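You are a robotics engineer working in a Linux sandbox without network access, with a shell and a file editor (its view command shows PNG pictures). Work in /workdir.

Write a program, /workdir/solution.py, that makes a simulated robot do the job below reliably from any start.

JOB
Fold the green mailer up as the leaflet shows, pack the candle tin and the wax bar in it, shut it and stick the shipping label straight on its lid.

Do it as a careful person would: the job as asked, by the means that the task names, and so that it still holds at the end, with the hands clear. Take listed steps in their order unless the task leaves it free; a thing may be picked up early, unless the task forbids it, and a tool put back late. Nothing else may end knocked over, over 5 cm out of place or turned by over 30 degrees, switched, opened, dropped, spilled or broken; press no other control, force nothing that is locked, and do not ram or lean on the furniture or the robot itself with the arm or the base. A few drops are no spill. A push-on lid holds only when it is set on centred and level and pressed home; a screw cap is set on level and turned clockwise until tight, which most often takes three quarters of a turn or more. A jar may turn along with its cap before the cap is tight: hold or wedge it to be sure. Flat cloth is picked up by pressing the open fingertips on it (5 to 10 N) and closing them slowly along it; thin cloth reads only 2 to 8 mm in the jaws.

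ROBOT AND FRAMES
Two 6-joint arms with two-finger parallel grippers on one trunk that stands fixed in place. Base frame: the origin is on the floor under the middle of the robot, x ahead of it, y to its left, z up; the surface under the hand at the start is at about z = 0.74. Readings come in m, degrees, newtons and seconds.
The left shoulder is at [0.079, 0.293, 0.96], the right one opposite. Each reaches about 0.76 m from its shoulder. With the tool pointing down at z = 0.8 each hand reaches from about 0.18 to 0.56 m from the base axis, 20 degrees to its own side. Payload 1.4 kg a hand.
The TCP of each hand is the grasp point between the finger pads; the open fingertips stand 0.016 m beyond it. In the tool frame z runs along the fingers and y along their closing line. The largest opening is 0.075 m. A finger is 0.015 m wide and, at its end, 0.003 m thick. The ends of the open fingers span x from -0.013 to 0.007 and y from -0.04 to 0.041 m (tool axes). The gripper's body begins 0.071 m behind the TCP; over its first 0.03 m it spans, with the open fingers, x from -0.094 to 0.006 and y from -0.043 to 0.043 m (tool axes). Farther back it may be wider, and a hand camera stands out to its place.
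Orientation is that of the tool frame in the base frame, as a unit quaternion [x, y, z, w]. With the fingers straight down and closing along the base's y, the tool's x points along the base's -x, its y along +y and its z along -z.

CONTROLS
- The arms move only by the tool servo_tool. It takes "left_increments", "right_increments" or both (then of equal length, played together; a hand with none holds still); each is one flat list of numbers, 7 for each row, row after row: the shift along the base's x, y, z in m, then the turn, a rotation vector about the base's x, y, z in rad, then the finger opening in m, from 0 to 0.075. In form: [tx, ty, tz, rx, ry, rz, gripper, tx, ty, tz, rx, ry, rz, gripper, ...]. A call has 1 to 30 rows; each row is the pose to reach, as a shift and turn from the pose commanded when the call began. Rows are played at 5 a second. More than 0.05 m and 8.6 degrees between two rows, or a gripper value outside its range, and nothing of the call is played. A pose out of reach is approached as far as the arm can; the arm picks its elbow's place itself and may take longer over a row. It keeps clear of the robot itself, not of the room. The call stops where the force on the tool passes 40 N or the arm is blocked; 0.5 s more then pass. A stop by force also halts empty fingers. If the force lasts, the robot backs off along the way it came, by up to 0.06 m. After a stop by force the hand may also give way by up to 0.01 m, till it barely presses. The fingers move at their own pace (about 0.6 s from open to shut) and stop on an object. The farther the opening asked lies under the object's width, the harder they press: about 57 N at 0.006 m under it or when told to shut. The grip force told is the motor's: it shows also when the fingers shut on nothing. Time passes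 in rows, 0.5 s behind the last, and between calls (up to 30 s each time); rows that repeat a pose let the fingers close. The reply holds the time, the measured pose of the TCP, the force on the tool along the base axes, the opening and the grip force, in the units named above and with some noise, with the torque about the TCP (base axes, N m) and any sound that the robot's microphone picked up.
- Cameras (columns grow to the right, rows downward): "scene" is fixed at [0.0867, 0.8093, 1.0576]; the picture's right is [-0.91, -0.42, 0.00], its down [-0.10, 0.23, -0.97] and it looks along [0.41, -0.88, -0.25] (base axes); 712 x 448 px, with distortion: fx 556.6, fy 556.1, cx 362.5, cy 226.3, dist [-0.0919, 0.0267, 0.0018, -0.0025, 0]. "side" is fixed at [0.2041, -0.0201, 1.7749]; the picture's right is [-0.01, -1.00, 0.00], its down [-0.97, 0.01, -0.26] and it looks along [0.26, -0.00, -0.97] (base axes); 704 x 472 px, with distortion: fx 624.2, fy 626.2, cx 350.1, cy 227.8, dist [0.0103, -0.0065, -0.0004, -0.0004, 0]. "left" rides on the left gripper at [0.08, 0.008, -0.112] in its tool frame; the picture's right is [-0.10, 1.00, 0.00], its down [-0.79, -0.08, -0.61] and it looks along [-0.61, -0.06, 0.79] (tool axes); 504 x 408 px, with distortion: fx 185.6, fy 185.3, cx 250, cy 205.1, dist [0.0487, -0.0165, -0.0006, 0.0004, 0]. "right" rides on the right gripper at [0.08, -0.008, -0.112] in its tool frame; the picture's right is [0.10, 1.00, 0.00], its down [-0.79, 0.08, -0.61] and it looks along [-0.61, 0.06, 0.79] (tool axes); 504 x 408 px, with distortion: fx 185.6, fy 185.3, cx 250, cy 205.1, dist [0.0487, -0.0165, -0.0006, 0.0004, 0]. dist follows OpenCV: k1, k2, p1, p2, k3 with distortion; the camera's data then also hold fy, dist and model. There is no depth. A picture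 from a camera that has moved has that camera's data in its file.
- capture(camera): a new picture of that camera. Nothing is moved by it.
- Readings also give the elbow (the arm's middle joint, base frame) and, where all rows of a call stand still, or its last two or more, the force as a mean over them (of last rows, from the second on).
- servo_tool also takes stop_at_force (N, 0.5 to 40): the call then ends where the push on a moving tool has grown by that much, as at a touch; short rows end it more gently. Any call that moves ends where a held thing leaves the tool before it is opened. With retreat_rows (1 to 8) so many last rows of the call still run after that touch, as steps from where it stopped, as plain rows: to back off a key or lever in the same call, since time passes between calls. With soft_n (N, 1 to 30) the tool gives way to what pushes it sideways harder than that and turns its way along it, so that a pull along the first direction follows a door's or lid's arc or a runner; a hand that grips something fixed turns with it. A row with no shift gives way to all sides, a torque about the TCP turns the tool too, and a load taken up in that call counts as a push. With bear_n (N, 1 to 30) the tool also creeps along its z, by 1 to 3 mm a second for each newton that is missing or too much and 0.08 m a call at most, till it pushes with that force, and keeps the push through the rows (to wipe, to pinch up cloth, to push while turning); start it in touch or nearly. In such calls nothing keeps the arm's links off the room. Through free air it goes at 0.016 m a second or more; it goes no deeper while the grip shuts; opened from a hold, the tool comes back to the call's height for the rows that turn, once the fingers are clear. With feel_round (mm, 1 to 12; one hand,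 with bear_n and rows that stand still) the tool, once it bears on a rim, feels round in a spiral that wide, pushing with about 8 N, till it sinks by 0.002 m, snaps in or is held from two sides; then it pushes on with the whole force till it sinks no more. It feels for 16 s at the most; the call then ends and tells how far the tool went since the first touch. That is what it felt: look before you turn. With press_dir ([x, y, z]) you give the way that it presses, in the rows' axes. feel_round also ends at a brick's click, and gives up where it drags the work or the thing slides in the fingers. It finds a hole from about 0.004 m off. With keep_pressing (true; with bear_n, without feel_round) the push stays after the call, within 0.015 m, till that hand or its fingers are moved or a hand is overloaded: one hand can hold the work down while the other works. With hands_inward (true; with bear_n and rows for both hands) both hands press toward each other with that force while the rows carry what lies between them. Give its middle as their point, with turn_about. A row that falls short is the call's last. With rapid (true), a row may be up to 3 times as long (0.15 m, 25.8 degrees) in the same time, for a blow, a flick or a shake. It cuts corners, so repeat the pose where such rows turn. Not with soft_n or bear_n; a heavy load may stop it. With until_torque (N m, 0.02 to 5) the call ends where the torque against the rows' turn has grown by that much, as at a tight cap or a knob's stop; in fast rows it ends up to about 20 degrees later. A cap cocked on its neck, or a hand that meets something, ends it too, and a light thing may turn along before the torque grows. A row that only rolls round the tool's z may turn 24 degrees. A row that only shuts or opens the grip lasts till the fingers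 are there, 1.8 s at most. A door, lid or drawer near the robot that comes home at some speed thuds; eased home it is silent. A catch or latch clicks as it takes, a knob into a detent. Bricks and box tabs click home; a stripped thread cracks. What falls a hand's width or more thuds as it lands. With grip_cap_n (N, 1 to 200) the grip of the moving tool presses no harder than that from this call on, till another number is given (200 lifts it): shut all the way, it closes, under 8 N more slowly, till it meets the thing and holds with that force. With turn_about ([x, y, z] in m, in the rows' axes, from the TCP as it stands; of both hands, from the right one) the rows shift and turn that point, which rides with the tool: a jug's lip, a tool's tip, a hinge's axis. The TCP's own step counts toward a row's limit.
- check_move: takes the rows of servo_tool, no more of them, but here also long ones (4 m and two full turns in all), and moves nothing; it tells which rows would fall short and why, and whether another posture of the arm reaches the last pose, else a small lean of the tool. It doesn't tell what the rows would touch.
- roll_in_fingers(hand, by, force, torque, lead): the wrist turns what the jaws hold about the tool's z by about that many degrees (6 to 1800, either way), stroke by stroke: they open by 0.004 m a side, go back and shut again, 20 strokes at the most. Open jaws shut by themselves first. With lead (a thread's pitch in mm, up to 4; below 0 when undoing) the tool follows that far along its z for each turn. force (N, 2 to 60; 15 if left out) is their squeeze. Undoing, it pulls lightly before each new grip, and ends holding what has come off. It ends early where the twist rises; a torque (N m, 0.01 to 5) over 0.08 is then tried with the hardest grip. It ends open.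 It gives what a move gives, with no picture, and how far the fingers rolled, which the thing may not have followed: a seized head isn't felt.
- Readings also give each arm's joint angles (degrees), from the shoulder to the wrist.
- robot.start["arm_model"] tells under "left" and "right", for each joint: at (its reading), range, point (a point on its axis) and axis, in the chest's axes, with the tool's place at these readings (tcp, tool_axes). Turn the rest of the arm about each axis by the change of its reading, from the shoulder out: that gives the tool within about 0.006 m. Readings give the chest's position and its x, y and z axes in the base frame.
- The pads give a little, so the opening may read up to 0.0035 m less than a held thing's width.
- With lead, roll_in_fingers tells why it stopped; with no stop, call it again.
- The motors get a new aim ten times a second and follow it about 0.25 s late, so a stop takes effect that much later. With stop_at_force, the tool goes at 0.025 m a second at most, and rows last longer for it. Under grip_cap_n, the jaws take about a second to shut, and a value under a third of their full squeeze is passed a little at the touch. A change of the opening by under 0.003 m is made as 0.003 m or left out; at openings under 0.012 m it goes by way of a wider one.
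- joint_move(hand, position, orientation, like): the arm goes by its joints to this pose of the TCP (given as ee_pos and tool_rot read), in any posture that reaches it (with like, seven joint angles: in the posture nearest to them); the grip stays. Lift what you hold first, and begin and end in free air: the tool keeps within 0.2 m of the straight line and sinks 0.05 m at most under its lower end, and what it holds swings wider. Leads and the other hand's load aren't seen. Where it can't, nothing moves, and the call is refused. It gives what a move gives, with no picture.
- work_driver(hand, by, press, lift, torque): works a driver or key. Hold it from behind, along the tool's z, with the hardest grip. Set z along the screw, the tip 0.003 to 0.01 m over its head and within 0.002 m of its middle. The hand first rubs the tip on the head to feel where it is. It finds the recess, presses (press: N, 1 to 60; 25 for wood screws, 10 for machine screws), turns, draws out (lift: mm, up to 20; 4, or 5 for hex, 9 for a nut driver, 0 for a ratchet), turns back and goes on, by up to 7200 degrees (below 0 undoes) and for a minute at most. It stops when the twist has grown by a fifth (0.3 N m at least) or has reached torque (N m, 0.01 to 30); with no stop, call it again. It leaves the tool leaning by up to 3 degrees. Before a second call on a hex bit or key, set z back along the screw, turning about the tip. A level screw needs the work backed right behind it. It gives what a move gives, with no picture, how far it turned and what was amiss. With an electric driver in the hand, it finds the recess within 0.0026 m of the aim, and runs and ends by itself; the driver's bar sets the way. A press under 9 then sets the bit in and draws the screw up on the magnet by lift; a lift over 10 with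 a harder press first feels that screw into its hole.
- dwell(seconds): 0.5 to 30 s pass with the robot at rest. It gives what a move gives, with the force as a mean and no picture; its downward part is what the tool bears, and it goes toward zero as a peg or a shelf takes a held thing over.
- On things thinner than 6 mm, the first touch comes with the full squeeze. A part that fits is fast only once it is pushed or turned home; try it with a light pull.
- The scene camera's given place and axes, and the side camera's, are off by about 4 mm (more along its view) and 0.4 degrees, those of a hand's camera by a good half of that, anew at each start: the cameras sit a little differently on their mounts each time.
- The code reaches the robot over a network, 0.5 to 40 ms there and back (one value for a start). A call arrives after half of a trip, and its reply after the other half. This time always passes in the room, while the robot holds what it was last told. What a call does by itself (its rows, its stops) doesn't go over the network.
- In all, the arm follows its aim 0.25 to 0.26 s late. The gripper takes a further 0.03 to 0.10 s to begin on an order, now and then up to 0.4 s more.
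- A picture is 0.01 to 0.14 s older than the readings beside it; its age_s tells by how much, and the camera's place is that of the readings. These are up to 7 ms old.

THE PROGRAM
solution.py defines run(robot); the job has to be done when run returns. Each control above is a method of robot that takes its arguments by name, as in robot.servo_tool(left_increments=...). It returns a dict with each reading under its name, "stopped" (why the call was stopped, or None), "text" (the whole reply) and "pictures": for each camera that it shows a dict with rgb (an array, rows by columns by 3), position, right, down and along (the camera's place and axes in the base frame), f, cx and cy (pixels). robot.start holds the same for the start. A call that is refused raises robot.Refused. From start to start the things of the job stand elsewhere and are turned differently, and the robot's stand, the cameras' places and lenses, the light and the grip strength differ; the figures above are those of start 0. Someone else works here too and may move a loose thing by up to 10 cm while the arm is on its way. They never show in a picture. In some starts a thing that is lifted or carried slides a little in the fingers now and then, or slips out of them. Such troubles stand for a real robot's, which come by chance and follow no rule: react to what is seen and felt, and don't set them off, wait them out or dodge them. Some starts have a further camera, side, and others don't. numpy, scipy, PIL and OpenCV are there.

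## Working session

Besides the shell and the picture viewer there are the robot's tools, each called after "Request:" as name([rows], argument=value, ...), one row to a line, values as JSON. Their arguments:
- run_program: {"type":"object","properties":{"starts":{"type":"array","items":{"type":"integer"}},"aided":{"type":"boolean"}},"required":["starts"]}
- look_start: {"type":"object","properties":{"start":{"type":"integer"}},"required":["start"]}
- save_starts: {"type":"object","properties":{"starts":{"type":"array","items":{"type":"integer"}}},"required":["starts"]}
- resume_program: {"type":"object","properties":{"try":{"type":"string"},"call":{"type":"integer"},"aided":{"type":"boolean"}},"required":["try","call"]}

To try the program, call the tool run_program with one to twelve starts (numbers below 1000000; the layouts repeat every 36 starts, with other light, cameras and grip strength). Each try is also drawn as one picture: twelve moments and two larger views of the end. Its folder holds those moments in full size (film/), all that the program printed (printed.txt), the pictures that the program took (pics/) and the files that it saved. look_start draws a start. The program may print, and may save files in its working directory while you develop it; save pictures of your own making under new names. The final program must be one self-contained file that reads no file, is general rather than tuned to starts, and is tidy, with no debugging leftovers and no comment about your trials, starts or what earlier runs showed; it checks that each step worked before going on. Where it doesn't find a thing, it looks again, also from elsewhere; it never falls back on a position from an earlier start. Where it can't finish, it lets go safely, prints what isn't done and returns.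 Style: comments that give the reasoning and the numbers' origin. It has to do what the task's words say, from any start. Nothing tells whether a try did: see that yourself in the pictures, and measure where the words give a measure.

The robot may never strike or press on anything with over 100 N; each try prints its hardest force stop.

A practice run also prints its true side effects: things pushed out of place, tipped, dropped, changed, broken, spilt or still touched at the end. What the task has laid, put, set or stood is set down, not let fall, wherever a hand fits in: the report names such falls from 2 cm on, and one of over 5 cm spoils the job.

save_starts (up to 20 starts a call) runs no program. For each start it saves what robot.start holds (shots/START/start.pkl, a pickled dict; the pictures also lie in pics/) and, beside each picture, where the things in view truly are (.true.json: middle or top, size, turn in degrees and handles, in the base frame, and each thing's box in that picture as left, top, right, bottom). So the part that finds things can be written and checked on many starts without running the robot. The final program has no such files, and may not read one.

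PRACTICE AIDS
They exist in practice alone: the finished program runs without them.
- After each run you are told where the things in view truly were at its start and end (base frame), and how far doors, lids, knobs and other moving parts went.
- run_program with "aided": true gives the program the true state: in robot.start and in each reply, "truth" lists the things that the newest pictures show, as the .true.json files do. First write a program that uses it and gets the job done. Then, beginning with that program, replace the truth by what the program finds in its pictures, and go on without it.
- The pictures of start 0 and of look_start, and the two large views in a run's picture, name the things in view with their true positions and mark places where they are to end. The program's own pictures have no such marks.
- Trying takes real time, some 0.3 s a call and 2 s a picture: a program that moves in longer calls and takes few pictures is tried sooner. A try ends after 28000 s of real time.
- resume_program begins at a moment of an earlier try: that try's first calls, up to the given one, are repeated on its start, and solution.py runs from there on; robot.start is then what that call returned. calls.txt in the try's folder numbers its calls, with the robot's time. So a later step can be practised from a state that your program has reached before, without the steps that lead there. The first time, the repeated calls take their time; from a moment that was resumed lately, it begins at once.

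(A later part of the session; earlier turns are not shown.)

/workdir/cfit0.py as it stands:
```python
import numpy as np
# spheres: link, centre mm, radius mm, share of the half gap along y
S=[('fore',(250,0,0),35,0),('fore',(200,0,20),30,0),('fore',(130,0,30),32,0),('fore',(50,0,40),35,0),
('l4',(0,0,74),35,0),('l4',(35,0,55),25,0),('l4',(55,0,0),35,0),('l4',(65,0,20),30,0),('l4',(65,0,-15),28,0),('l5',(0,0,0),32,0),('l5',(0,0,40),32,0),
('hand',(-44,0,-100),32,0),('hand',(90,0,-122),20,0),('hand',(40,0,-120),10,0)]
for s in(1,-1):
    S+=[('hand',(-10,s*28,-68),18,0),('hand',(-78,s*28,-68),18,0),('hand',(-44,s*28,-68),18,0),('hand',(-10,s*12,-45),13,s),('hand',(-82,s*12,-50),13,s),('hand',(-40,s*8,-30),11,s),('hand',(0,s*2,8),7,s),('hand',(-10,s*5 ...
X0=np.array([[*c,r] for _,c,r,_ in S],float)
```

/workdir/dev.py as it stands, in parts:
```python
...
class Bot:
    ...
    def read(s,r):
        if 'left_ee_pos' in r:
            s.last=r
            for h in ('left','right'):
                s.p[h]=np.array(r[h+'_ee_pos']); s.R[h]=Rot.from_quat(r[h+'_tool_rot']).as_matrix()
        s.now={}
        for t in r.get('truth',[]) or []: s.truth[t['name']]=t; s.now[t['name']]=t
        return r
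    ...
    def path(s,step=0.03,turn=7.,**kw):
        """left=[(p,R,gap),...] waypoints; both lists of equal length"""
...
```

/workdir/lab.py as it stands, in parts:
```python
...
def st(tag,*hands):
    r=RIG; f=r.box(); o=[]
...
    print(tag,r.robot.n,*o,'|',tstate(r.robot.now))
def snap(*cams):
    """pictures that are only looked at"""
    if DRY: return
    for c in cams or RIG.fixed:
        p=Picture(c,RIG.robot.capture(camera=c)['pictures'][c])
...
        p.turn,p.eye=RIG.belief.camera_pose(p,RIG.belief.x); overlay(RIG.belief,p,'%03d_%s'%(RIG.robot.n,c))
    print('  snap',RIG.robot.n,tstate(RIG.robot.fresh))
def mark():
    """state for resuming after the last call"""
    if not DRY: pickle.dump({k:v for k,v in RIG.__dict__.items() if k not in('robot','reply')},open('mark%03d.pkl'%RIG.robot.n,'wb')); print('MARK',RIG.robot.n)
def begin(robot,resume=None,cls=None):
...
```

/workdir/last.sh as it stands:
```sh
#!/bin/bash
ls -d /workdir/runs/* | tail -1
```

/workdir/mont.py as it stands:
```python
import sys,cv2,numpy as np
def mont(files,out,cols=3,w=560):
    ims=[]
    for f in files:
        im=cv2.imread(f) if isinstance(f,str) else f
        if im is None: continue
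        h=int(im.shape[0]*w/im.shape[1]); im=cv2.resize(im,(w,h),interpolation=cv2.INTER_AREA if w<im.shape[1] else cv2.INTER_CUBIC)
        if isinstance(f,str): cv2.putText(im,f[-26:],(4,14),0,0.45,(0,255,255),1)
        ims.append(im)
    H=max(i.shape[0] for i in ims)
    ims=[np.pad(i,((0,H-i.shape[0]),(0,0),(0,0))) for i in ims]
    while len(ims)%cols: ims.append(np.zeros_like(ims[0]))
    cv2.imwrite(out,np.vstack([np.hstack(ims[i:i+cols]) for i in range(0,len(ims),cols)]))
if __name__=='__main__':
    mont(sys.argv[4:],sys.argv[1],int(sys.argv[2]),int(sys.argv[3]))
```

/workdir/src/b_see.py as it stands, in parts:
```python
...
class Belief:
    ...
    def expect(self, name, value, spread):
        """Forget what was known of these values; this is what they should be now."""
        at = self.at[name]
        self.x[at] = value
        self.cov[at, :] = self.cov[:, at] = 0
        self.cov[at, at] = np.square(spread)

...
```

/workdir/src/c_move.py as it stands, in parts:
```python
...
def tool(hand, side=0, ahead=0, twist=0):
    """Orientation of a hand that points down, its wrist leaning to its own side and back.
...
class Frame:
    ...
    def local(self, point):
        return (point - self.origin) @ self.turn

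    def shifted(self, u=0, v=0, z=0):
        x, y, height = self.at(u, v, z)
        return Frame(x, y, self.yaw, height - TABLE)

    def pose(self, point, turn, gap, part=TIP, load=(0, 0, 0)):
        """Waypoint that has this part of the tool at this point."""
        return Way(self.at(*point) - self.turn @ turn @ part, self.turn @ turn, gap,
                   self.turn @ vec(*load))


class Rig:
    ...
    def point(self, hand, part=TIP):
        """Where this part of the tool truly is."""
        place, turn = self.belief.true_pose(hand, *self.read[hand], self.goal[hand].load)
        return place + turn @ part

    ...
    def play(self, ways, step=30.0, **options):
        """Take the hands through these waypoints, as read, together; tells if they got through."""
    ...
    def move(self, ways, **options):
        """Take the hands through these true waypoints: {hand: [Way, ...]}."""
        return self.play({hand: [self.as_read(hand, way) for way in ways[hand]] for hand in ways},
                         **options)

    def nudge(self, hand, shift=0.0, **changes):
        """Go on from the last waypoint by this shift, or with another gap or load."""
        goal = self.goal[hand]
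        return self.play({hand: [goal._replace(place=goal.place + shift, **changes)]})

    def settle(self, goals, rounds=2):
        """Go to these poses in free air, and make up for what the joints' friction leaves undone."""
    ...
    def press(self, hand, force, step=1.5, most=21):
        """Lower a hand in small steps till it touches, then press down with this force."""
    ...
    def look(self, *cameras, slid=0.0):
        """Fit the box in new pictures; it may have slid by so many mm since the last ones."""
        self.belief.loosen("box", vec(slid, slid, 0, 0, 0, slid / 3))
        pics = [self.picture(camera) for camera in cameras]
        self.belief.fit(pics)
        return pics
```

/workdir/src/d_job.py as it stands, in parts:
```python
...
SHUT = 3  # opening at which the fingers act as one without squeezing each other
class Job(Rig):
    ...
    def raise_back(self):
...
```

```bash
cd /workdir && cat src/b_see.py src/d_job.py lab.py dry.py show.sh
```

```text
# ------------------------------------------------------------------------------ seeing

class Picture:
    """An undistorted picture with its camera, and which of its pixels are card or background."""

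    def __init__(self, camera, data):
        self.camera = camera
        self.focal = vec(data["f"], data.get("fy", data["f"]))
        self.centre = vec(data["cx"], data["cy"])
        lens = np.vstack([np.c_[np.diag(self.focal), self.centre], Z])
        self.rgb = cv2.undistort(np.ascontiguousarray(data["rgb"]), lens,
                                 vec(*data.get("dist", [0] * 5)))
        axes = np.array([data["right"], data["down"], data["along"]], float).T
        self.read = Rotation.from_matrix(axes).as_matrix(), 1000 * vec(*data["position"])
        self.turn, self.eye = self.read
        smooth = cv2.GaussianBlur(self.rgb.astype(np.float32), (0, 0), 0.6)
        self.bright = smooth.mean(-1)
        # The card scores about +0.3 and the table -0.25; the black hands could hide either.
        self.green = (smooth[..., 1] - smooth[..., 0]) / (self.bright + 10)
        self.card = self.green > 0.13
        self.bare = (self.green < -0.15) | ((self.green < 0.02) & (self.bright > 90))
        self.bare &= self.bright > 22

    def project(self, points, pose=None):
        turn, eye = pose or (self.turn, self.eye)
        local = (points - eye) @ turn
        return local[..., :2] / np.maximum(local[..., 2:], 1e-3) * self.focal + self.centre

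    def rays(self, pixels):
        flat = (pixels - self.centre) / self.focal
        return np.concatenate([flat, np.ones_like(flat[..., :1])], -1) @ self.turn.T

    def on_plane(self, pixels, height):
        rays = self.rays(pixels)
        return self.eye + rays * (height - self.eye[2]) / rays[..., 2:]

    @staticmethod
    def sample(image, pixels):
        return map_coordinates(image.astype(np.float32), [pixels[..., 1], pixels[..., 0]], order=1)


class Belief:
    """Kalman filter over the arms' errors, the cameras' errors and the pose and creases of the box.

    The tool lies up to 12 mm and 6 degrees from where it is read.  Most of that is a constant
    offset of each joint; the rest ("play") changes with the posture.  Both are learnt by
    fitting the outline of the card, which is known to a fraction of a mm, in every picture.
    """
    OFFSET = vec(0.8, 0.8, 1.2, 2.5, 2.5, 2.5)
    PLAY = vec(0.2, 0.25, 0.3, 0.6, 0.6, 0.6)
    MOUNT = vec(1.3, 1.3, 2, 0.15, 0.15, 0.15)
    GIVE = 0.2  # the gears give by this share of the motors' lag, which no reading shows
    STAND = vec(4, 4, 7, 0.35, 0.35, 0.35)

    def __init__(self):
        spreads = {"box": vec(8, 8, 0.3, 0.2, 0.2, 3), "creases": np.full(len(PANELS) - 1, 0.3),
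                   "scene": self.STAND, "side": self.STAND}
        for hand in SIGN:
            spreads.update({hand: self.MOUNT, hand + " offset": self.OFFSET, hand + " play": self.PLAY})
        ends = np.cumsum([len(s) for s in spreads.values()])
        self.at = {name: np.arange(end - len(s), end) for (name, s), end in zip(spreads.items(), ends)}
        self.at.update(zip(list(PANEL)[1:], self.at["creases"]))
        self.at.update(zip(("x", "y", "z", "roll", "pitch", "yaw"), self.at["box"]))
        self.x = np.zeros(ends[-1])
        self.cov = np.diag(np.concatenate(list(spreads.values())) ** 2)
        self.x[self.at["z"]] = TABLE
        self.posture = {hand: np.zeros((6, 3)) for hand in SIGN}

    def __getitem__(self, name):
        return self.x[self.at[name]]

    def spread(self, name):
        return np.sqrt(np.diag(self.cov))[self.at[name]]

    def expect(self, name, value, spread):
        """Forget what was known of these values; this is what they should be now."""
        at = self.at[name]
        self.x[at] = value
        self.cov[at, :] = self.cov[:, at] = 0
        self.cov[at, at] = np.square(spread)

    def loosen(self, name, spread):
        self.cov[self.at[name], self.at[name]] += np.square(spread)

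    def kept(self, hand, axes):
        """Share of the play last seen that still holds in another posture."""
        return 0.9 * np.exp(-np.sum((axes - self.posture[hand]) ** 2))

    def true_pose(self, hand, place, turn, load):
        axes, points = joint_axes(hand, place, turn)
        errors = self[hand + " offset"] + self.kept(hand, axes) * self[hand + " play"]
        errors -= self.GIVE * strain(axes, points, place + turn @ TIP, load)
        extra, shift = bent(axes, points, errors)
        return extra @ place + shift, extra @ turn

    def read_pose(self, hand, place, turn, load):
        """What the arm has to read for its tool to be truly at this pose."""
        aim, aim_turn = place, turn
        for _ in range(3):
            got, got_turn = self.true_pose(hand, aim, aim_turn, load)
            aim_turn = turn @ got_turn.T @ aim_turn
            aim = aim + place - got
        return aim, aim_turn

    def poses(self, x=None):
        x = self.x if x is None else x
        return panel_poses(x[self.at["box"]], x[self.at["creases"]])

    def camera_pose(self, pic, x):
        turn, eye = pic.read
        mount = x[self.at[pic.camera]]
        turn, eye = turn @ rot(mount[3:]), eye + turn @ mount[:3]
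        if pic.camera in SIGN:
            errors = x[self.at[pic.camera + " offset"]] + x[self.at[pic.camera + " play"]]
            extra, shift = bent(*pic.joints, errors - self.GIVE * pic.strain)
            turn, eye = extra @ turn, extra @ eye + shift
        return turn, eye

    def take_in(self, pic, place=None, turn=None, load=None):
        """Give a new picture its camera's pose; a hand's picture comes with the tool's reading."""
        if pic.camera in SIGN:
            pic.joints = joint_axes(pic.camera, place, turn)
            pic.strain = strain(*pic.joints, place + turn @ TIP, load)
            kept, at = self.kept(pic.camera, pic.joints[0]), self.at[pic.camera + " play"]
            self.x[at] *= kept
            self.cov[at, :] *= kept
            self.cov[:, at] *= kept
            self.loosen(pic.camera + " play", self.PLAY * np.sqrt(1 - kept ** 2))
            self.posture[pic.camera] = pic.joints[0]
        pic.turn, pic.eye = self.camera_pose(pic, self.x)

    def outline(self, pic):
        """Border points that should stand against the background, with their outward normals."""
        turns, shifts = poses = self.poses()
        turns, shifts = turns[RIM_PANEL], shifts[RIM_PANEL]
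        points = np.einsum("nij,nj->ni", turns, RIM) + shifts
        out, up = np.einsum("nij,nj->ni", turns, RIM_OUT), turns[:, :, 2]
        pixels = pic.project(points)
        along = unit(pic.project(points + np.cross(up, out)) - pixels + 1e-9)
        normals = along[:, ::-1] * vec(1, -1)
        normals *= np.sign(np.sum((pic.project(points + out) - pixels) * normals, 1))[:, None]
        # Of the card's two faces, the one that sticks out farther makes the outline.
        face = np.sign(np.sum((pic.project(points + up) - pixels) * normals, 1))[:, None]
        pixels = pic.project(points + face * up * HALF_CARD)
        good = np.all((pixels > 4) & (pixels < vec(*pic.card.shape[::-1]) - 5), 1)
        for beyond in (1.5, 4):
            good[good] = ~meets_card(pic.eye, pic.rays(pixels + beyond * normals)[good], poses)
        return RIM_PANEL[good], (RIM + face * Z * HALF_CARD)[good], normals[good]

    def slopes(self, pic, panels, points, normals):
        """Pixels of these points, and how far they move along their normals with each value."""
        def pixels(x, poses=None, pose=None):
            turns, shifts = poses or self.poses(x)
            world = np.einsum("nij,nj->ni", turns[panels], points) + shifts[panels]
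            return pic.project(world, pose or self.camera_pose(pic, x))

        now, poses = pixels(self.x), self.poses()
        slopes = np.zeros((len(points), len(self.x)))
        for name, at in self.at.items():
            if np.ndim(at) and (name in ("box", "creases") or name.split()[0] == pic.camera):
                for i in at:
                    x = self.x.copy()
                    x[i] += 0.05
                    moved = pixels(x, poses if name.split()[0] == pic.camera else None)
                    slopes[:, i] = np.sum((moved - now) * normals, 1) / 0.05
        return now, slopes

    @staticmethod
    def edges(pic, pixels, normals, reach):
        """Distance along each normal to the nearest step from card to background, or nan."""
        steps = np.arange(-reach.max() - 2, reach.max() + 2.1, 0.5)
        line = pixels[:, None] + steps[:, None] * normals[:, None]
        green, bare = pic.sample(pic.green, line), pic.sample(pic.bare, line) > 0.9
        windows = np.lib.stride_tricks.sliding_window_view(green, 9, axis=1)
        drop = windows[..., 0] - windows[..., -1]
        good = (windows[..., 0] > 0.13) & bare[:, 8:] & (np.abs(steps[4:-4]) <= reach[:, None])
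        score = np.where(good, drop * (1 - 0.3 * np.abs(steps[4:-4]) / reach[:, None]), 0)
        best, rows = score.argmax(1), np.arange(len(pixels))
        window = windows[rows, best]
        share = np.clip((window - window[:, -1:]) / (drop[rows, best, None] + 1e-9), 0, 1)
        return np.where(score.max(1) > 0.12, steps[best] + 0.5 * share.sum(1) - 0.25, np.nan)

    def fit(self, pics):
        """Fit everything to the card's outline in these pictures, coarse to fine.

        Returns the number of outline points that were found where the result has them.
        """
        prior, weight = self.x.copy(), np.linalg.inv(self.cov)
        total, gaps = weight, np.zeros(0)
        for reach in (26, 18, 12, 8, 5, 3, 3):
            rows, gaps = [np.zeros((0, len(prior)))], [[]]
            for pic in pics:
                panels, points, normals = self.outline(pic)
                if len(points):
                    pixels, slopes = self.slopes(pic, panels, points, normals)
                    likely = 3 + 3 * np.sqrt(np.sum(slopes @ self.cov * slopes, 1))
                    found = self.edges(pic, pixels, normals, np.minimum(likely, reach))
                    rows.append(slopes[np.isfinite(found)])
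                    gaps.append(found[np.isfinite(found)])
            rows, gaps, step = np.vstack(rows), np.concatenate(gaps), np.zeros(len(prior))
            for _ in range(4):
                # Neighbours share their errors, so each point counts as good to 1.5 px only.
                trust = 1 / 1.5 ** 2 / (1 + ((gaps - rows @ step) / (reach / 4)) ** 2)
                total = weight + rows.T * trust @ rows
                step = np.linalg.solve(total, rows.T * trust @ gaps + weight @ (prior - self.x))
            self.x += step
            for pic in pics:
                pic.turn, pic.eye = self.camera_pose(pic, self.x)
        self.cov = np.linalg.inv(total)
        return int(np.sum(np.abs(gaps) < 1.5))

    def misfit(self, pics, x=None):
        """Area, in mm squared, where the pictures and this state of the box disagree."""
        poses, area = self.poses(x), 0
        for pic in pics:
            size = np.linalg.norm(self["box"][:3] - pic.eye) / pic.focal[0]
            stride = max(1, round(3.5 / size))
            card, bare = pic.card[::stride, ::stride], pic.bare[::stride, ::stride]
            rays = pic.rays(stride * np.argwhere(card | bare)[:, ::-1])
            near = np.linalg.norm(np.cross(unit(rays), self["box"][:3] - pic.eye), axis=1) < 270
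            wrong = meets_card(pic.eye, rays[near], poses) != card[card | bare][near]
            area += wrong.sum() * (stride * size) ** 2
        return area

    def choose(self, pics, names, options, spread):
        """Take the one of these values that explains the pictures best."""
        def misfit(option):
            x = self.x.copy()
            x[[self.at[name] for name in names]] = option
            return self.misfit(pics, x)

        best = min(options, key=misfit)
        for name, value in zip(names, np.atleast_1d(best)):
            self.expect(name, value, spread)


MAP_CELL = 4.0
MAP_X, MAP_Y = np.arange(-100, 1000, MAP_CELL), np.arange(-700, 800, MAP_CELL)


def from_above(pic, image, height=TABLE):
    """An image of this picture laid on a level plane, on the grid MAP_X by MAP_Y."""
    grid = np.stack(np.meshgrid(MAP_X, MAP_Y, [height], indexing="ij"), -1)[:, :, 0]
    return pic.sample(image, pic.project(grid))


def find_blank(pics):
    """(x, y, yaw) where the flat blank fits the pictures best, and the share of it that was seen."""
    votes = sum(from_above(pic, pic.card * 1.0 - pic.bare) for pic in pics).clip(-1, 1)
    shape = cv2.resize((CHART >= 0).astype(np.float32), None, fx=1 / MAP_CELL, fy=1 / MAP_CELL,
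                       interpolation=cv2.INTER_AREA)
    shape, middle = np.pad(shape, 8), len(shape) / 2 + 7.5
    best = (-1, None)
    for yaw in range(-180, 180, 3):
        turned = cv2.warpAffine(shape, cv2.getRotationMatrix2D((middle, middle), yaw, 1), shape.shape)
        score = cv2.matchTemplate(votes, turned, cv2.TM_CCORR) / shape.sum()
        i, j = np.unravel_index(score.argmax(), score.shape)
        place = vec(MAP_X[i], MAP_Y[j]) + middle * MAP_CELL
        best = max(best, (score[i, j], (*place, yaw)), key=lambda b: b[0])
    return best[1], best[0]


# ------------------------------------------------------------------------------ the job

SHUT = 3  # opening at which the fingers act as one without squeezing each other


class Job(Rig):

    def find_box(self):
        pics = [self.picture(camera) for camera in self.fixed]
        (x, y, yaw), _ = find_blank(pics)
        self.belief.expect("box", (x, y, TABLE, 0, 0, yaw), (8, 8, 0.3, 0.2, 0.2, 3))
        self.belief.fit(pics)
        self.look(L)
        self.look(R)

    def drag(self, goal):
        """Slide the flat blank with a fingertip on each outer wall."""
        def spots(f, z, load=(0, 0, 0)):
            return {h: f.pose((0, SIGN[h] * 125, z), tool(h, 10, 0, 30), SHUT, load=load) for h in SIGN}

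        self.move({h: [way] for h, way in spots(self.box(), 45).items()})
        self.look(L, R)
        f = self.box()
        self.settle(spots(f, 8), 1)
        for hand in SIGN:
            self.press(hand, 8)
        shift, turn = goal.origin - f.origin, goal.yaw - f.yaw
        ways = {}
        for hand in SIGN:
            start, ways[hand] = self.goal[hand], []
            for share in np.linspace(0, 1, 8):
                swing = (rot(share * turn * Z) - np.eye(3)) @ f.v * SIGN[hand] * 125
                way = unit(shift + np.radians(turn) * np.cross(Z, f.v) * SIGN[hand] * 125)
                ways[hand].append(start._replace(place=start.place + share * shift + swing,
                                                 load=start.load + 6 * way))
        self.play(ways, step=8)
        st('drag', L, R)  #dbg
        self.play({h: [self.goal[h]._replace(load=0 * Z)] for h in SIGN})
        self.play({h: [self.goal[h]._replace(place=self.goal[h].place + 35 * Z)] for h in SIGN})
        self.belief.expect("box", (*goal.origin, 0, 0, goal.yaw), (8, 8, 0.3, 0.2, 0.2, 3))
        self.look(L, R, *self.fixed)

    def wall_grip(self, f, angle, gap=0):
        """The right hand's hold on the front wall, which stands at this angle."""
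        return f.pose((-46.5 - 36 * cos(angle), -35, HALF_CARD + 36 * sin(angle)),
                      tool(R, 20, 90 - angle, 90), gap, vec(6, 0, 16))

    def raise_front(self):
        hold, turn = tool(L, 32, 0, 30), tool(R, 20, 10, 90)

        def pad(f, angle, below=0, ahead=0, gap=70):
            return f.pose((-46.5 - 63 * cos(angle) + ahead, -35, 63 * sin(angle) - below), turn, gap,
                          vec(6, -gap / 2 * np.sign(turn[0, 1]), 16))

        f = self.box()
        self.move({L: [f.pose((8, 35, 30), hold, SHUT)], R: [pad(f, 0, -20, -6)]})
        self.look(L, R)
        self.settle({L: self.box().pose((8, 35, 8), hold, SHUT)}, 1)
        self.press(L, 22)
        self.look(R, slid=2)
        f = self.box()
        self.settle({R: pad(f, 0, -4, -4.5)})
        self.press(R, 5, 1)
        start = self.goal[R]
        for _ in range(3):
            self.nudge(L, -5 * f.u, load=-20 * Z - 11 * f.u)
            st('pull', R, L)  #dbg

        def edge(angle, push, down=0, ahead=0):
            along = cos(angle) * f.u - sin(angle) * Z
            return start._replace(place=start.place + 63 * (f.u - along) + ahead * f.u,
                                  load=push * along - down * Z)

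        self.play({R: [edge(0, 11, 5)]}, step=8)
        st('pre', R, L)  #dbg
        self.play({R: [edge(a, 11) for a in (0, 0, 1, 2, 3.5, 5, 7, 9)]})
        st('e9', R, L)  #dbg
        self.play({R: [edge(a, 11) for a in (12, 15, 18, 22, 26, 30, 34, 38)]})
        st('edge', R, L)  #dbg
        self.play({R: [edge(30, 9), edge(22, 7), edge(17, 0), edge(15, 0, ahead=-6)]})
        self.nudge(L, 8 * f.u, load=-22 * Z)
        self.belief.expect("front", 17, 8)
        self.look(R, "scene", slid=2)
        mark()  #dbg
        f, angle = self.box(), self.belief["front"]
        if angle < 10:
            raise Trouble("the front wall stayed down")
        self.settle({R: pad(f, angle, 9, -7)}, 1)
        self.move({R: [pad(f, angle, 9, 4)] + [pad(f, a, 9, 6) for a in (24, 30, 37, 45)]})
        st('s45', R)  #dbg
        self.move({R: [pad(f, 55, 15, 6, 60), pad(f, 65, 20, 6, 45), pad(f, 75, 24, 4, 25),
                       self.wall_grip(f, 82, 12)]})
        st('s80', R)  #dbg
        self.nudge(R, gap=0)
        st('grip', R)  #dbg
        self.nudge(L, load=0 * Z)
        self.play({L: [self.goal[L]._replace(place=self.goal[L].place + shift)
                       for shift in (25 * Z + 10 * f.v, 80 * Z + 90 * f.v)]})
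        self.move({R: [self.wall_grip(f, a) for a in (95, 105, 119)]})
        st('over', R)  #dbg
        self.move({R: [self.wall_grip(f, a) for a in (100, 85, 70)]})
        st('back', R)  #dbg
        self.belief.expect("front", 70, 4)
        self.look(L, R, *self.fixed, slid=4)
        mark()  #dbg

    def raise_back(self):
        f = self.box()
        turn = tool(L, 55, 0, 0)
        self.move({R: [self.wall_grip(f.shifted(z=75), 70)], L: [f.pose((92, 160, 90), turn, SHUT)]})
        st('up', R, L)  #dbg
        snap(L, 'scene')  #dbg
        self.move({L: [f.pose((92, 155, 22), turn, SHUT), f.pose((92, 100, 22), turn, SHUT)]})
        st('under', R, L)  #dbg
        snap('scene')  #dbg

        def back(f, angle, v, side):
            return f.pose((46.5 + 48 * cos(angle) + 7 * sin(angle), v, 48 * sin(angle)),
                          tool(L, side, 0, 0), SHUT)

        g = f.shifted(u=20), f.shifted(u=40)
        self.move({R: [self.wall_grip(f.shifted(z=30), 85), self.wall_grip(f, 103)],
                   L: [back(f, 28, 95, 55), back(f, 32, 85, 55)]})
        st('b30', R, L)  #dbg
        snap('scene')  #dbg
        self.move({R: [self.wall_grip(g[0], 103), self.wall_grip(g[1], 100)],
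                   L: [back(g[0], 45, 75, 55), back(g[1], 60, 60, 50)]})
        st('b60', R, L)  #dbg
        snap('scene')  #dbg
        f = g[1]
        self.move({R: [self.wall_grip(f, a) for a in (90, 78, 68, 62)],
                   L: [back(f, a, 50, 45) for a in (75, 90, 105, 125)]})
        st('b115', R, L)  #dbg
        snap('scene', 'side')  #dbg
        self.move({L: [back(f, 90, 60, 45), back(f, 50, 70, 45)]})
        st('rest', R, L)  #dbg
        snap('scene', L)  #dbg
        mark()  #dbg
"""development wrapper: builds the sources, logs, keeps pictures"""
import glob,sys,pickle,os,re
for _f in sorted(glob.glob('/workdir/src/*.py')): exec(compile(open(_f).read(),_f,'exec'))
np.set_printoptions(precision=1,suppress=True,linewidth=200)
DRY=False; TRUTH={}; RIG=None
SH={'green mailer ':'','left':'L','right':'R',' front ear':'fe',' back ear':'be',' inner wall':'in',' outer wall':'out',' wall top':'top',' lid wing':'wing','front wall':'F','back wall':'B','tuck flap':'tuck',' inner':'in',' outer':'out',' top':'top',' wing':'wing','front':'F','back':'B'}
def short(n):
    for k,v in SH.items(): n=n.replace(k,v)
    return n
LONG={short(n):n for n in PANEL}
def ints(a): return '('+' '.join('%.0f'%x for x in a)+')'
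def state(rig,now):
    B=rig.belief; o=[]
    for s,n in list(LONG.items())[1:]:
        t=now.get(s,{}).get('now'); e=B[n]
        if abs(e)>1.5 or (t is not None and abs(t)>1.5): o.append('%s=%.0f'%(s,e)+('' if t is None else '/%.0f'%t)+('?' if B.spread(n)>3 else ''))
    m=now.get('green mailer'); b=B['box']
    return ' '.join(o)+' box'+ints(b-[0,0,TABLE,0,0,0])+('' if not m else '/'+ints([*(1000*vec(*m['centre'])-[0,0,741.5]),m['tilt'],m['yaw']+90]))
def tstate(now):
    m=now.get('green mailer')
    return ' '.join('%s=%.0f'%(s,t['now']) for s,t in now.items() if abs(t.get('now',0))>1.5)+('' if not m else ' '+ints([*(1000*vec(*m['centre'])-[0,0,741.5]),m['tilt'],m['yaw']+90]))
def line():
    f=sys._getframe()
    while f and ('c_move' in f.f_code.co_filename or 'lab.py' in f.f_code.co_filename or 'dry.py' in f.f_code.co_filename or f.f_code.co_filename=='<string>'): f=f.f_back
    return '%s:%d'%(f.f_code.co_name,f.f_lineno) if f else ''
def overlay(B,pic,name):
    k=2 if pic.camera in SIGN else 3
    im=cv2.resize(pic.rgb[:,:,::-1],None,fx=k,fy=k,interpolation=cv2.INTER_CUBIC); T,S=B.poses()
    pa,pt,_=B.outline(pic); P=np.einsum('nij,nj->ni',T[pa],pt)+S[pa]
    for p in pic.project(P): cv2.circle(im,tuple(int(x) for x in (p+0.5)*k),1,(0,0,255),-1)
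    if pic.camera not in SIGN:
        c=(pic.project(B['box'][:3]+50*Z)*k).astype(int); x=np.clip(c[0]-504,0,im.shape[1]-1008); y=np.clip(c[1]-408,0,im.shape[0]-816); im=im[y:y+816,x:x+1008]
    os.makedirs('ov',exist_ok=True); cv2.imwrite('ov/%s.jpg'%name,im)
class Spy:
    def __init__(s,robot): s.r=robot; s.start=robot.start; s.Refused=robot.Refused; s.n=0; s.now={}; s.fresh={}
    def __getattr__(s,name):
        def call(**kw):
            r=getattr(s.r,name)(**kw); s.n+=1
            if r.get('truth'):
                s.now={short(t['name']):t for t in r['truth']}; TRUTH.update(s.now); s.fresh.update(s.now)
            if name!='capture':
                s.fresh=dict(s.now)
                ex={k:v for k,v in r.items() if not k.startswith(('chest','truth','pictures','text','time','stopped','stops so')) and not k.endswith(('_ee_pos','_tool_rot','force','_torque','_gap','angles','_elbow','z of')) and v}
                if ex: print('  EXTRA',s.n,line(),str(ex)[:170])
                if r['stopped']: print('  STOP',s.n,line(),r['stopped'][:110])
            return r
        return call
_fit=Belief.fit
def fit(self,pics):
    if DRY: return 999
    before=pickle.dumps((self.x,self.cov,self.posture)); n=_fit(self,pics); s=RIG.robot
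    print('  see',s.n,line(),''.join(p.camera[:2] for p in pics),n,state(RIG,s.fresh))
    for p in pics: overlay(self,p,'%03d_%s'%(s.n,p.camera))
    pickle.dump((before,[(p.camera,p.rgb,p.focal,p.centre,p.read,getattr(p,'joints',None),getattr(p,'strain',None)) for p in pics],dict(s.fresh)),open('ov/%03d.pkl'%s.n,'wb'))
    return n
Belief.fit=fit
def st(tag,*hands):
    r=RIG; f=r.box(); o=[]
    for h in hands: o.append('%s%s lag%s F%s g%.0f'%(h[0],ints(f.local(r.point(h))),ints(r.goal[h].place-r.read[h][0]),ints(r.force[h]),r.width[h]))
    print(tag,r.robot.n,*o,'|',tstate(r.robot.now))
def snap(*cams):
    """pictures that are only looked at"""
    if DRY: return
    for c in cams or RIG.fixed:
        p=Picture(c,RIG.robot.capture(camera=c)['pictures'][c])
        if c in SIGN: p.joints=joint_axes(c,*RIG.read[c]); p.strain=strain(*p.joints,RIG.read[c][0],RIG.goal[c].load)
        p.turn,p.eye=RIG.belief.camera_pose(p,RIG.belief.x); overlay(RIG.belief,p,'%03d_%s'%(RIG.robot.n,c))
    print('  snap',RIG.robot.n,tstate(RIG.robot.fresh))
def mark():
    """state for resuming after the last call"""
    if not DRY: pickle.dump({k:v for k,v in RIG.__dict__.items() if k not in('robot','reply')},open('mark%03d.pkl'%RIG.robot.n,'wb')); print('MARK',RIG.robot.n)
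def begin(robot,resume=None,cls=None):
    global RIG
    cls=cls or globals().get('Job',Rig)
    if not DRY: sys.stdout=open('log.txt','w',buffering=1)
    spy=Spy(robot)
    if resume:
        RIG=cls.__new__(cls); RIG.__dict__.update(pickle.load(open(glob.glob('/workdir/runs/%03d_*/mark%03d.pkl'%resume)[0],'rb'))); RIG.robot=spy; spy.n=resume[1]
        if DRY: robot.st={h:(RIG.aim[h][0]/1000,RIG.aim[h][1],RIG.aim[h][2]/1000) for h in SIGN}
    else: RIG=cls(spy)
    return RIG
"""dry run: follows the commands exactly and reports reach and collision margins"""
import sys,pickle,numpy as np,kin
from scipy.spatial.transform import Rotation as Rot
S,X=pickle.load(open('/workdir/spheres.pkl','rb'))
X=X.copy(); X[:,3]=np.maximum(X[:,3],[12 if s[0]=='hand' and abs(s[1][2])>40 else 0 for s in S])
def spheres(h,p,R,g):
    q,F,m=kin.ik(h,p,R)
    return np.array([F[l][0]+F[l][1]@(c[:3]/1000+[0,sh*g/2,0]) for (l,_,_,sh),c in zip(S,X)]),q,m
RAD=X[:,3]/1000
from cfit0 import X0
def margins(st):
    a,qa,ma=spheres('left',*st['left']); b,qb,mb=spheres('right',*st['right'])
    arm=(np.linalg.norm(a[:,None]-b,axis=-1)-RAD[:,None]-RAD).min()*1000
    r0=X0[:,3]/1000
    body=[(np.maximum(c[:,0]-r0-0.152,c[:,2]-r0-0.9)).min()*1000 for c in(a,b)]
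    PL=np.array([[x,y,-70] for x in(-20,-90) for y in(-78,78)])/1000
    HW=np.array([[x,y,-52] for x in(6,-94) for y in(-43,43)]+[[100,0,-122]])/1000; tab=[]
    for i,h in enumerate(('left','right')):
        c=st[h][0]+PL@st[h][1].T; body[i]=min(body[i],np.maximum(c[:,0]-0.152,c[:,2]-0.92).min()*1000)
        tab.append((st[h][0]+HW@st[h][1].T)[:,2].min()*1000-745)
    return dict(jl=ma,jr=mb,arm=arm,bl=body[0],br=body[1],tl=tab[0],tr=tab[1]),qa,qb
class Fake:
    class Refused(Exception): pass
    def __init__(s,n):
        s.start=pickle.load(open(f'/workdir/shots/{n}/start.pkl','rb')); s.n=0
        s.st={h:(np.array(s.start[h+'_ee_pos']),Rot.from_quat(s.start[h+'_tool_rot']).as_matrix(),0.075) for h in('left','right')}
    def rep(s):
        r=dict(s.start); r['stopped']=None
        for h,(p,R,g) in s.st.items():
            r[h+'_ee_pos']=list(p); r[h+'_tool_rot']=Rot.from_matrix(R).as_quat(); r[h+'_finger_gap']=max(g,0.0025); r[h+'_force']=[0,0,30 if (p+R[:,2]*0.016)[2]-abs(R[2,1])*g/2<0.746 else 0]
        r.pop('arm_model'); return r
    def servo_tool(s,**kw):
        s.n+=1; st0=dict(s.st); worst={}
        rows={h:np.reshape(kw[h+'_increments'],(-1,7)) for h in s.st if h+'_increments' in kw}
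        for i in range(len(next(iter(rows.values())))):
            for h,r in rows.items(): s.st[h]=(st0[h][0]+r[i,:3],Rot.from_rotvec(r[i,3:6]).as_matrix()@st0[h][1],r[i,6])
            m,qa,qb=margins(s.st)
            for k,v in m.items():
                if v<4 and v<worst.get(k,(9,))[0]: worst[k]=(round(v),i,(qa if k=='jl' else qb).round().tolist() if k[0]=='j' else '')
        if worst and (lab.line(),set(worst))!=getattr(s,'was',0): print('DRY',lab.line(),worst,file=sys.stderr); s.was=(lab.line(),set(worst))
        return s.rep()
    def dwell(s,**kw): return s.rep()
    def capture(s,camera): return s.rep()
if __name__=='__main__':
    import os,io,lab; lab.DRY=True; lab.Belief.choose=lambda *a,**k:None
    f=Fake(int(sys.argv[1])); import solution; os.chdir('/tmp'); sys.stdout=io.StringIO(); solution.run(f); print('calls',f.n,file=sys.stderr)
#!/bin/bash
# show.sh ncols pattern... : log of the newest run, and a montage of its overlays
cd /workdir; R=${RUN:-$(./last.sh)}; echo $R; [ -z "$NOLOG" ] && { cat $R/log.txt | tail -${TAIL:-200}; grep -A12 Traceback $R/printed.txt | tail -8; }
N=$1; shift; F=""; for p in "$@"; do F="$F $(ls $R/ov/*$p*.jpg)"; done; [ -n "$F" ] && python3 mont.py v/a.png $N $((${W:-1500}/$N)) $F; true
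```

Request:
resume_program(try="038_start26", call=29, aided=true)

```text
start 26: the program ran to its end; ended at 132 s after 135 calls; force stops 0; side effects: none; picture: runs/041_start26/film.png
truly, at the start (base frame, m): green mailer middle [0.326, 0.017, 0.741], turned -88.0 degrees; candle tin middle [0.334, 0.46, 0.75], turned 85.0 degrees; green mailer inside top [0.33, 0.017, 0.743], turned -88.0 degrees; wax bar middle [0.411, 0.292, 0.749], turned -117.0 degrees; shipping label middle [0.444, -0.267, 0.815], turned -67.0 degrees; green mailer left inner wall middle [0.319, 0.211, 0.741], turned to -0.0 degrees (shut 90.0, open 0.0); green mailer right front ear middle [0.254, -0.096, 0.741], turned to -0.0 degrees (shut 90.0, open 0.0); green mailer left wall top middle [0.32, 0.177, 0.741], turned to -0.0 degrees (shut 90.0, open 0.0); green mailer right outer wall middle [0.331, -0.108, 0.741], turned to -0.0 degrees (shut 90.0, open 0.0); green mailer front wall middle [0.249, 0.014, 0.741], turned to 0.0 degrees (shut 90.0, open 0.0); green mailer right wall top middle [0.332, -0.143, 0.741], turned to -0.0 degrees (shut 90.0, open 0.0); green mailer left outer wall middle [0.322, 0.142, 0.741], turned to -0.0 degrees (shut 90.0, open 0.0); green mailer right inner wall middle [0.334, -0.177, 0.741], turned to -0.0 degrees (shut 90.0, open 0.0); green mailer right back ear middle [0.407, -0.09, 0.741], turned to 0.0 degrees (shut 90.0, open 0.0); green mailer left front ear middle [0.246, 0.124, 0.741], turned to -0.0 degrees (shut 90.0, open 0.0); green mailer left back ear middle [0.399, 0.13, 0.741], turned to 0.0 degrees (shut 90.0, open 0.0)
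truly, at the end (base frame, m): green mailer middle [0.353, 0.004, 0.744], turned -89.0 degrees; candle tin middle [0.334, 0.46, 0.75], turned 85.0 degrees; green mailer inside top [0.357, 0.004, 0.745], turned -89.0 degrees; wax bar middle [0.411, 0.292, 0.749], turned -117.0 degrees; shipping label middle [0.443, -0.265, 0.815], turned -70.0 degrees; green mailer back wall middle [0.431, 0.005, 0.742], turned to 3.0 degrees (shut 90.0, open 0.0); green mailer front wall middle [0.275, 0.003, 0.748], turned to 0.0 degrees (shut 90.0, open 0.0); green mailer right inner wall middle [0.356, -0.189, 0.744], turned to -0.0 degrees (shut 90.0, open 0.0); green mailer right outer wall middle [0.355, -0.121, 0.744], turned to 0.1 degrees (shut 90.0, open 0.0); green mailer right wall top middle [0.355, -0.155, 0.744], turned to 0.2 degrees (shut 90.0, open 0.0); green mailer right front ear middle [0.278, -0.106, 0.754], turned to 16.3 degrees (shut 90.0, open 0.0); green mailer right back ear middle [0.431, -0.105, 0.742], turned to 0.0 degrees (shut 90.0, open 0.0); green mailer left outer wall middle [0.351, 0.129, 0.744], turned to 0.2 degrees (shut 90.0, open 0.0); green mailer left back ear middle [0.428, 0.116, 0.742], turned to 0.1 degrees (shut 90.0, open 0.0); green mailer lid middle [0.507, 0.007, 0.742], turned to -0.0 degrees (shut 90.0, open 0.0); green mailer left front ear middle [0.275, 0.113, 0.748], turned to 0.0 degrees (shut 90.0, open 0.0)
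truly, parts that move: green mailer left inner wall turns from 90 (shut) to 0 (open) degrees: -0 at the start, -0 to -0 on the way, -0 at the end; green mailer right front ear turns from 90 (shut) to 0 (open) degrees: -0 at the start, -0 to 39.3 on the way, 16.3 at the end; green mailer left wall top turns from 90 (shut) to 0 (open) degrees: -0 at the start, -0 to 0.1 on the way, 0.1 at the end; green mailer right outer wall turns from 90 (shut) to 0 (open) degrees: -0 at the start, -0 to 2 on the way, 0.1 at the end; green mailer front wall turns from 90 (shut) to 0 (open) degrees: 0 at the start, -0.2 to 7.9 on the way, 0 at the end; green mailer right wall top turns from 90 (shut) to 0 (open) degrees: -0 at the start, -0 to 0.2 on the way, 0.2 at the end; green mailer left outer wall turns from 90 (shut) to 0 (open) degrees: -0 at the start, -0 to 2.2 on the way, 0.2 at the end; green mailer right inner wall turns from 90 (shut) to 0 (open) degrees: -0 at the start, -0 to -0 on the way, -0 at the end
```

```bash
cd /workdir && ./show.sh 3 scene
```

```text
/workdir/runs/041_start26
  see 32 lift:6 leri 321  box(345 18 0 0 0 1)/(355 14 0 0 1)
  see 42 lift:7 ri 131  box(345 18 0 0 0 1)/(355 14 0 0 1)
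pull 52 l(87 17 2) lag(3 -2 5) F(11 3 26) g4 |  (355 14 0 0 1)
pull 53 l(87 17 1) lag(-1 -1 6) F(11 4 26) g4 |  (355 14 0 0 1)
pull 54 l(86 16 2) lag(-5 -1 5) F(11 4 26) g4 |  (355 14 0 0 1)
== (85, 20) 7/1(-9 6)0,-0 9/3(-9 -1)0,0 9/4(-8 -3)0,1 9/10(-7 -3)1,2 8/14(-7 -3)1,4 10/22(-7 -4)3,6 11/30(-7 -4)4,8 12/38(-8 -4)5,11 14/44(-8 -4)6,13 17/52(-7 -3)8,15 20/61(-7 -2)8,19 38/75(0 -2)-0,2
  snap 69 B=2 (355 14 2 2 1)
  snap 74 B=2 (355 14 2 2 1)
  see 78 lift:6 leri 340 B=0/2 box(345 19 0 0 0 2)/(355 14 2 2 1)
  see 88 lift:7 ri 162 B=0/2 box(344 19 0 0 0 1)/(354 14 -0 0 1)
pull 101 l(-20 -4 1) lag(2 -4 2) F(1 9 22) g4 | B=2 (354 14 -0 0 1)
pull 102 l(-20 -6 1) lag(3 -6 2) F(2 12 25) g4 | B=2 (354 11 -0 0 1)
pull 103 l(-21 -10 0) lag(4 -7 2) F(2 12 27) g4 | B=2 (354 9 -0 0 1)
== (-20, 0) 4/1(-11 3)0,0 5/3(-12 -2)2,0 5/4(-11 -3)3,0 5/6(-9 -3)6,0 5/8(-12 -3)9,0 5/11(-11 -3)12,0 6/14(-9 -2)17,0 7/17(-9 -2)21,0 8/20(-10 -0)25,0 9/21(-9 -1)27,0 10/24(-8 -0)31,0 11/26(-7 -0)35,0 13/28(-7 1)39,0
  snap 119 Rfe=16 B=2 (354 8 -0 0 1)
  snap 124 Rfe=16 B=3 (354 8 2 3 1)
  see 127 lift:6 leri 254 B=0/3 Rfe=-0/16 box(343 14 0 0 0 1)/(354 8 2 3 1)
  see 137 lift:7 ri 95 B=0/3 Rfe=-0/16 box(341 12 0 0 0 1)/(354 8 -0 0 1)
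pull 143 l(1 -31 2) lag(2 -3 2) F(4 8 21) g4 | B=3 Rfe=16 (353 8 -0 0 1)
pull 144 l(1 -32 1) lag(3 -7 3) F(2 12 24) g4 | B=3 Rfe=16 (353 8 -0 0 1)
pull 145 l(-0 -35 1) lag(4 -8 3) F(2 12 26) g4 | B=3 Rfe=16 (353 5 -0 0 1)
== (0, -30) 7/1(-4 14)-0,0,0 9/2(-4 6)-0,0,0 12/4(-3 2)-0,0,0 19/8(-0 -3)-0,0,0 20/15(0 -2)-0,0,0 21/22(-0 -4)-0,0,0 23/33(-1 -2)-0,0,0 27/44(-0 -3)-0,0,0 30/54(0 -2)-0,0,0 35/63(-1 -2)-0,0,0 40/73(0 -2)-0,0,0
  snap 159 B=3 Rfe=16 (353 4 -0 0 1)
  snap 164 B=3 Rfe=16 (353 4 2 3 1)
```

View /workdir/v/a.png

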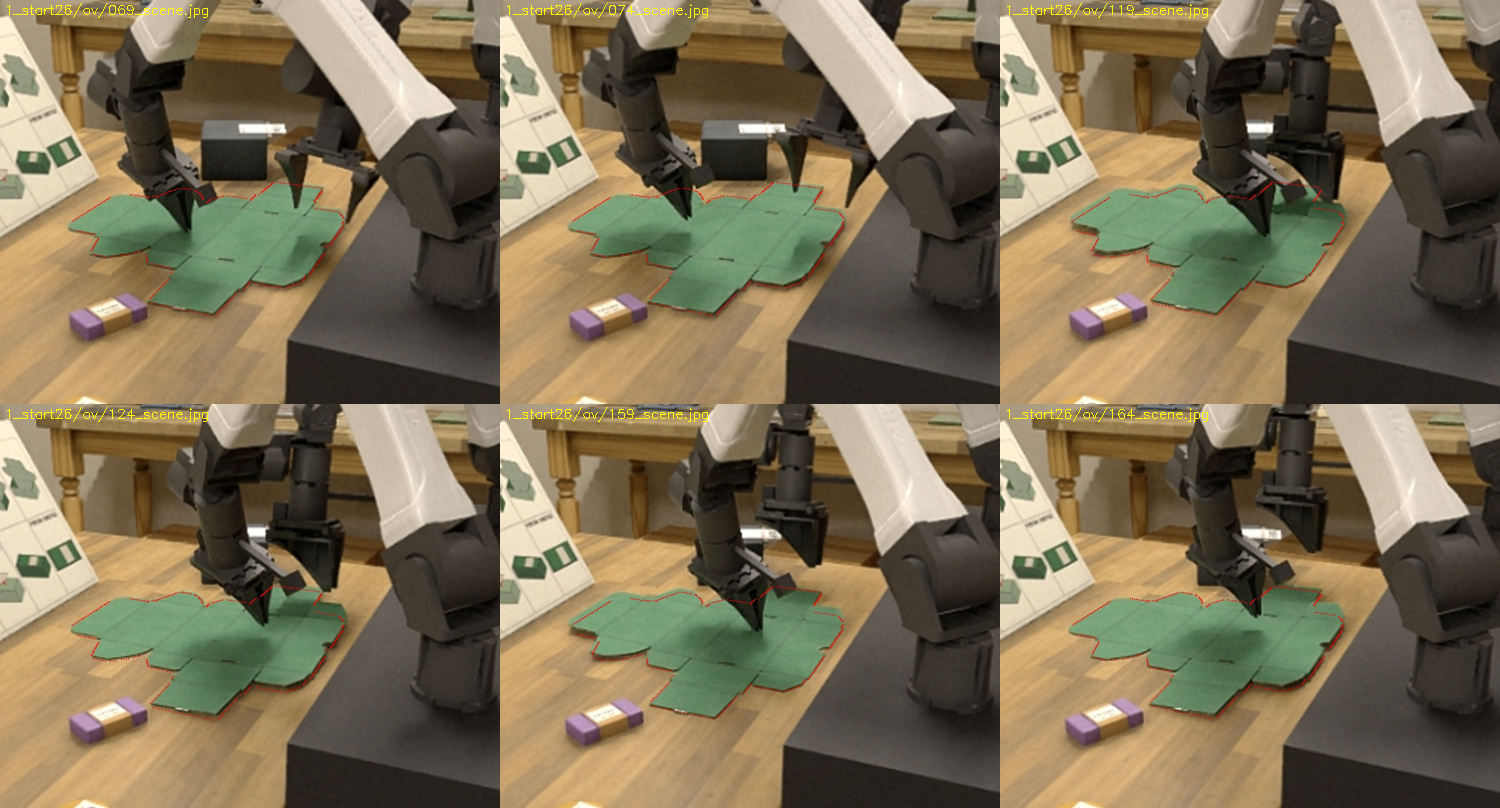

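```bash
cd /workdir && python3 - <<'E'
s=open('src/d_job.py').read()
a=s.index("    def raise_front(self):"); b=s.index("        f, angle = self.box(), self.belief[\"front\"]")
new='''    def start_front(self):
        """Raise the front wall by its right ear until it stays clear of the table."""
        hold = tool(L, 32, 0, 30)

        def pad(f, ear, lean, depth=0, push=0, down=0, back=0, wall=0, gap=30):
            swing, along = rot(wall * Y), vec(0, cos(ear), -sin(ear))
            edge = vec(-46.5, 0, 0) + swing @ (vec(-30, -90, 0) - 42 * along)
            return f.pose(edge, swing @ tool(R, lean) @ rot(-back * Y), gap,
                          vec(0, -gap / 2, 16 - depth), push * along - down * Z)

        f = self.box()
        self.move({L: [f.pose((0, 25, 30), hold, SHUT)], R: [pad(f.shifted(v=-7, z=20), 0, 10)]})
        self.look(L, R, slid=2)
        self.settle({L: self.box().pose((0, 25, 8), hold, SHUT)}, 1)
        self.press(L, 15)
        self.look(R, slid=2)
        f = self.box()
        self.settle({R: pad(f.shifted(v=-5.5, z=4), 0, 10)})
        self.press(R, 5, 1)
        f = f.shifted(*f.local(self.point(R, vec(0, -15, 16))) * vec(0, 1, 1) + vec(0, 132, 0))
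        pull = self.goal[L]._replace(load=-14 * Z - 7 * f.v)
        self.play({L: [pull._replace(place=pull.place - 18 * f.v)]}, step=3)
        st('pull', R, L)  #dbg
        self.move({R: [pad(f, 0, 10, push=14, down=6)]}, step=4)
        self.move({R: [pad(f, ear, lean, push=14) for ear, lean in
                       ((0, 10), (3, 10), (6, 10), (10, 11), (15, 13), (20, 16), (25, 20))]}, step=3)
        st('e25', R, L)  #dbg
        self.move({R: [pad(f, *row) for row in ((30, 24, 1, 11), (36, 28, 3, 8), (42, 33, 6, 4),
                                                (48, 38, 10, 0), (50, 40, 14, 0, 0, 10))]}, step=6)
        st('e50', R, L)  #dbg
        self.nudge(L, 9 * f.v, load=-18 * Z)
        self.move({R: [pad(f, 50, 40, 20, back=20, gap=gap) for gap in (30, 8)]})
        self.nudge(R, gap=0)
        st('grip', R, L)  #dbg
        snap(R)  #dbg
        self.move({R: [pad(f, 50, 40, 20, back=20, gap=0, wall=wall) for wall in (15, 30, 45, 55)]})
        st('w55', R, L)  #dbg
        snap('scene')  #dbg
        self.move({R: [pad(f, ear, 40, 20, back=20, gap=0, wall=wall) for ear, wall in ((50, 40), (45, 25))]})
        self.nudge(R, gap=20)
        self.nudge(R, -35 * self.goal[R].turn[:, 2])
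        st('off', R, L)  #dbg
        self.belief.expect("front", 22, 8)
        self.belief.expect("right front ear", 25, 10)

    def raise_front(self):
        turn = tool(R, 20, 10, 90)

        def pad(f, angle, below=0, ahead=0, gap=70):
            return f.pose((-46.5 - 63 * cos(angle) + ahead, -35, 63 * sin(angle) - below), turn, gap,
                          vec(6, -gap / 2 * np.sign(turn[0, 1]), 16))

        self.move({R: [pad(self.box().shifted(v=-50), 22, -45, -8), pad(self.box(), 22, -20, -8)]})
        self.look(R, "scene", slid=4)
        mark()  #dbg
'''
open('src/d_job.py','w').write(s[:a]+new+s[b:])
E
cat > solution.py <<'E'
import sys; sys.path.insert(0,'/workdir')
from lab import *
def run(robot):
    r=begin(robot,(38,29))
    r.start_front(); r.raise_front(); r.raise_back()
E
python3 dry.py 26
```

```text
DRY start_front:77 {'br': (-7, 7, '')}
DRY start_front:80 {'br': (-7, 0, '')}
DRY start_front:81 {'br': (-22, 1, '')}
DRY start_front:82 {'br': (-22, 0, '')}
DRY start_front:85 {'br': (-13, 0, ''), 'tr': (-1, 10, '')}
calls 42
```

```bash
cd /workdir && python3 - <<'E'
s=open('src/d_job.py').read()
s=s.replace("swing @ tool(R, lean) @ rot(-back * Y), gap,","rot(0.7 * wall * Y) @ tool(R, lean), gap,").replace("down=0, back=0, wall=0","down=0, wall=0").replace(", back=20","").replace("(50, 40, 14, 0, 0, 10)","(50, 40, 14)")
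open('src/d_job.py','w').write(s)
E
python3 dry.py 26
```

```text
DRY start_front:85 {'tr': (-11, 7, '')}
DRY start_front:88 {'tr': (-2, 0, '')}
calls 42
```

```bash
cd /workdir && sed -i 's/rot(0.7 \* wall \* Y)/rot(0.48 * wall * Y)/' src/d_job.py && python3 dry.py 26
```

```text
calls 42
```

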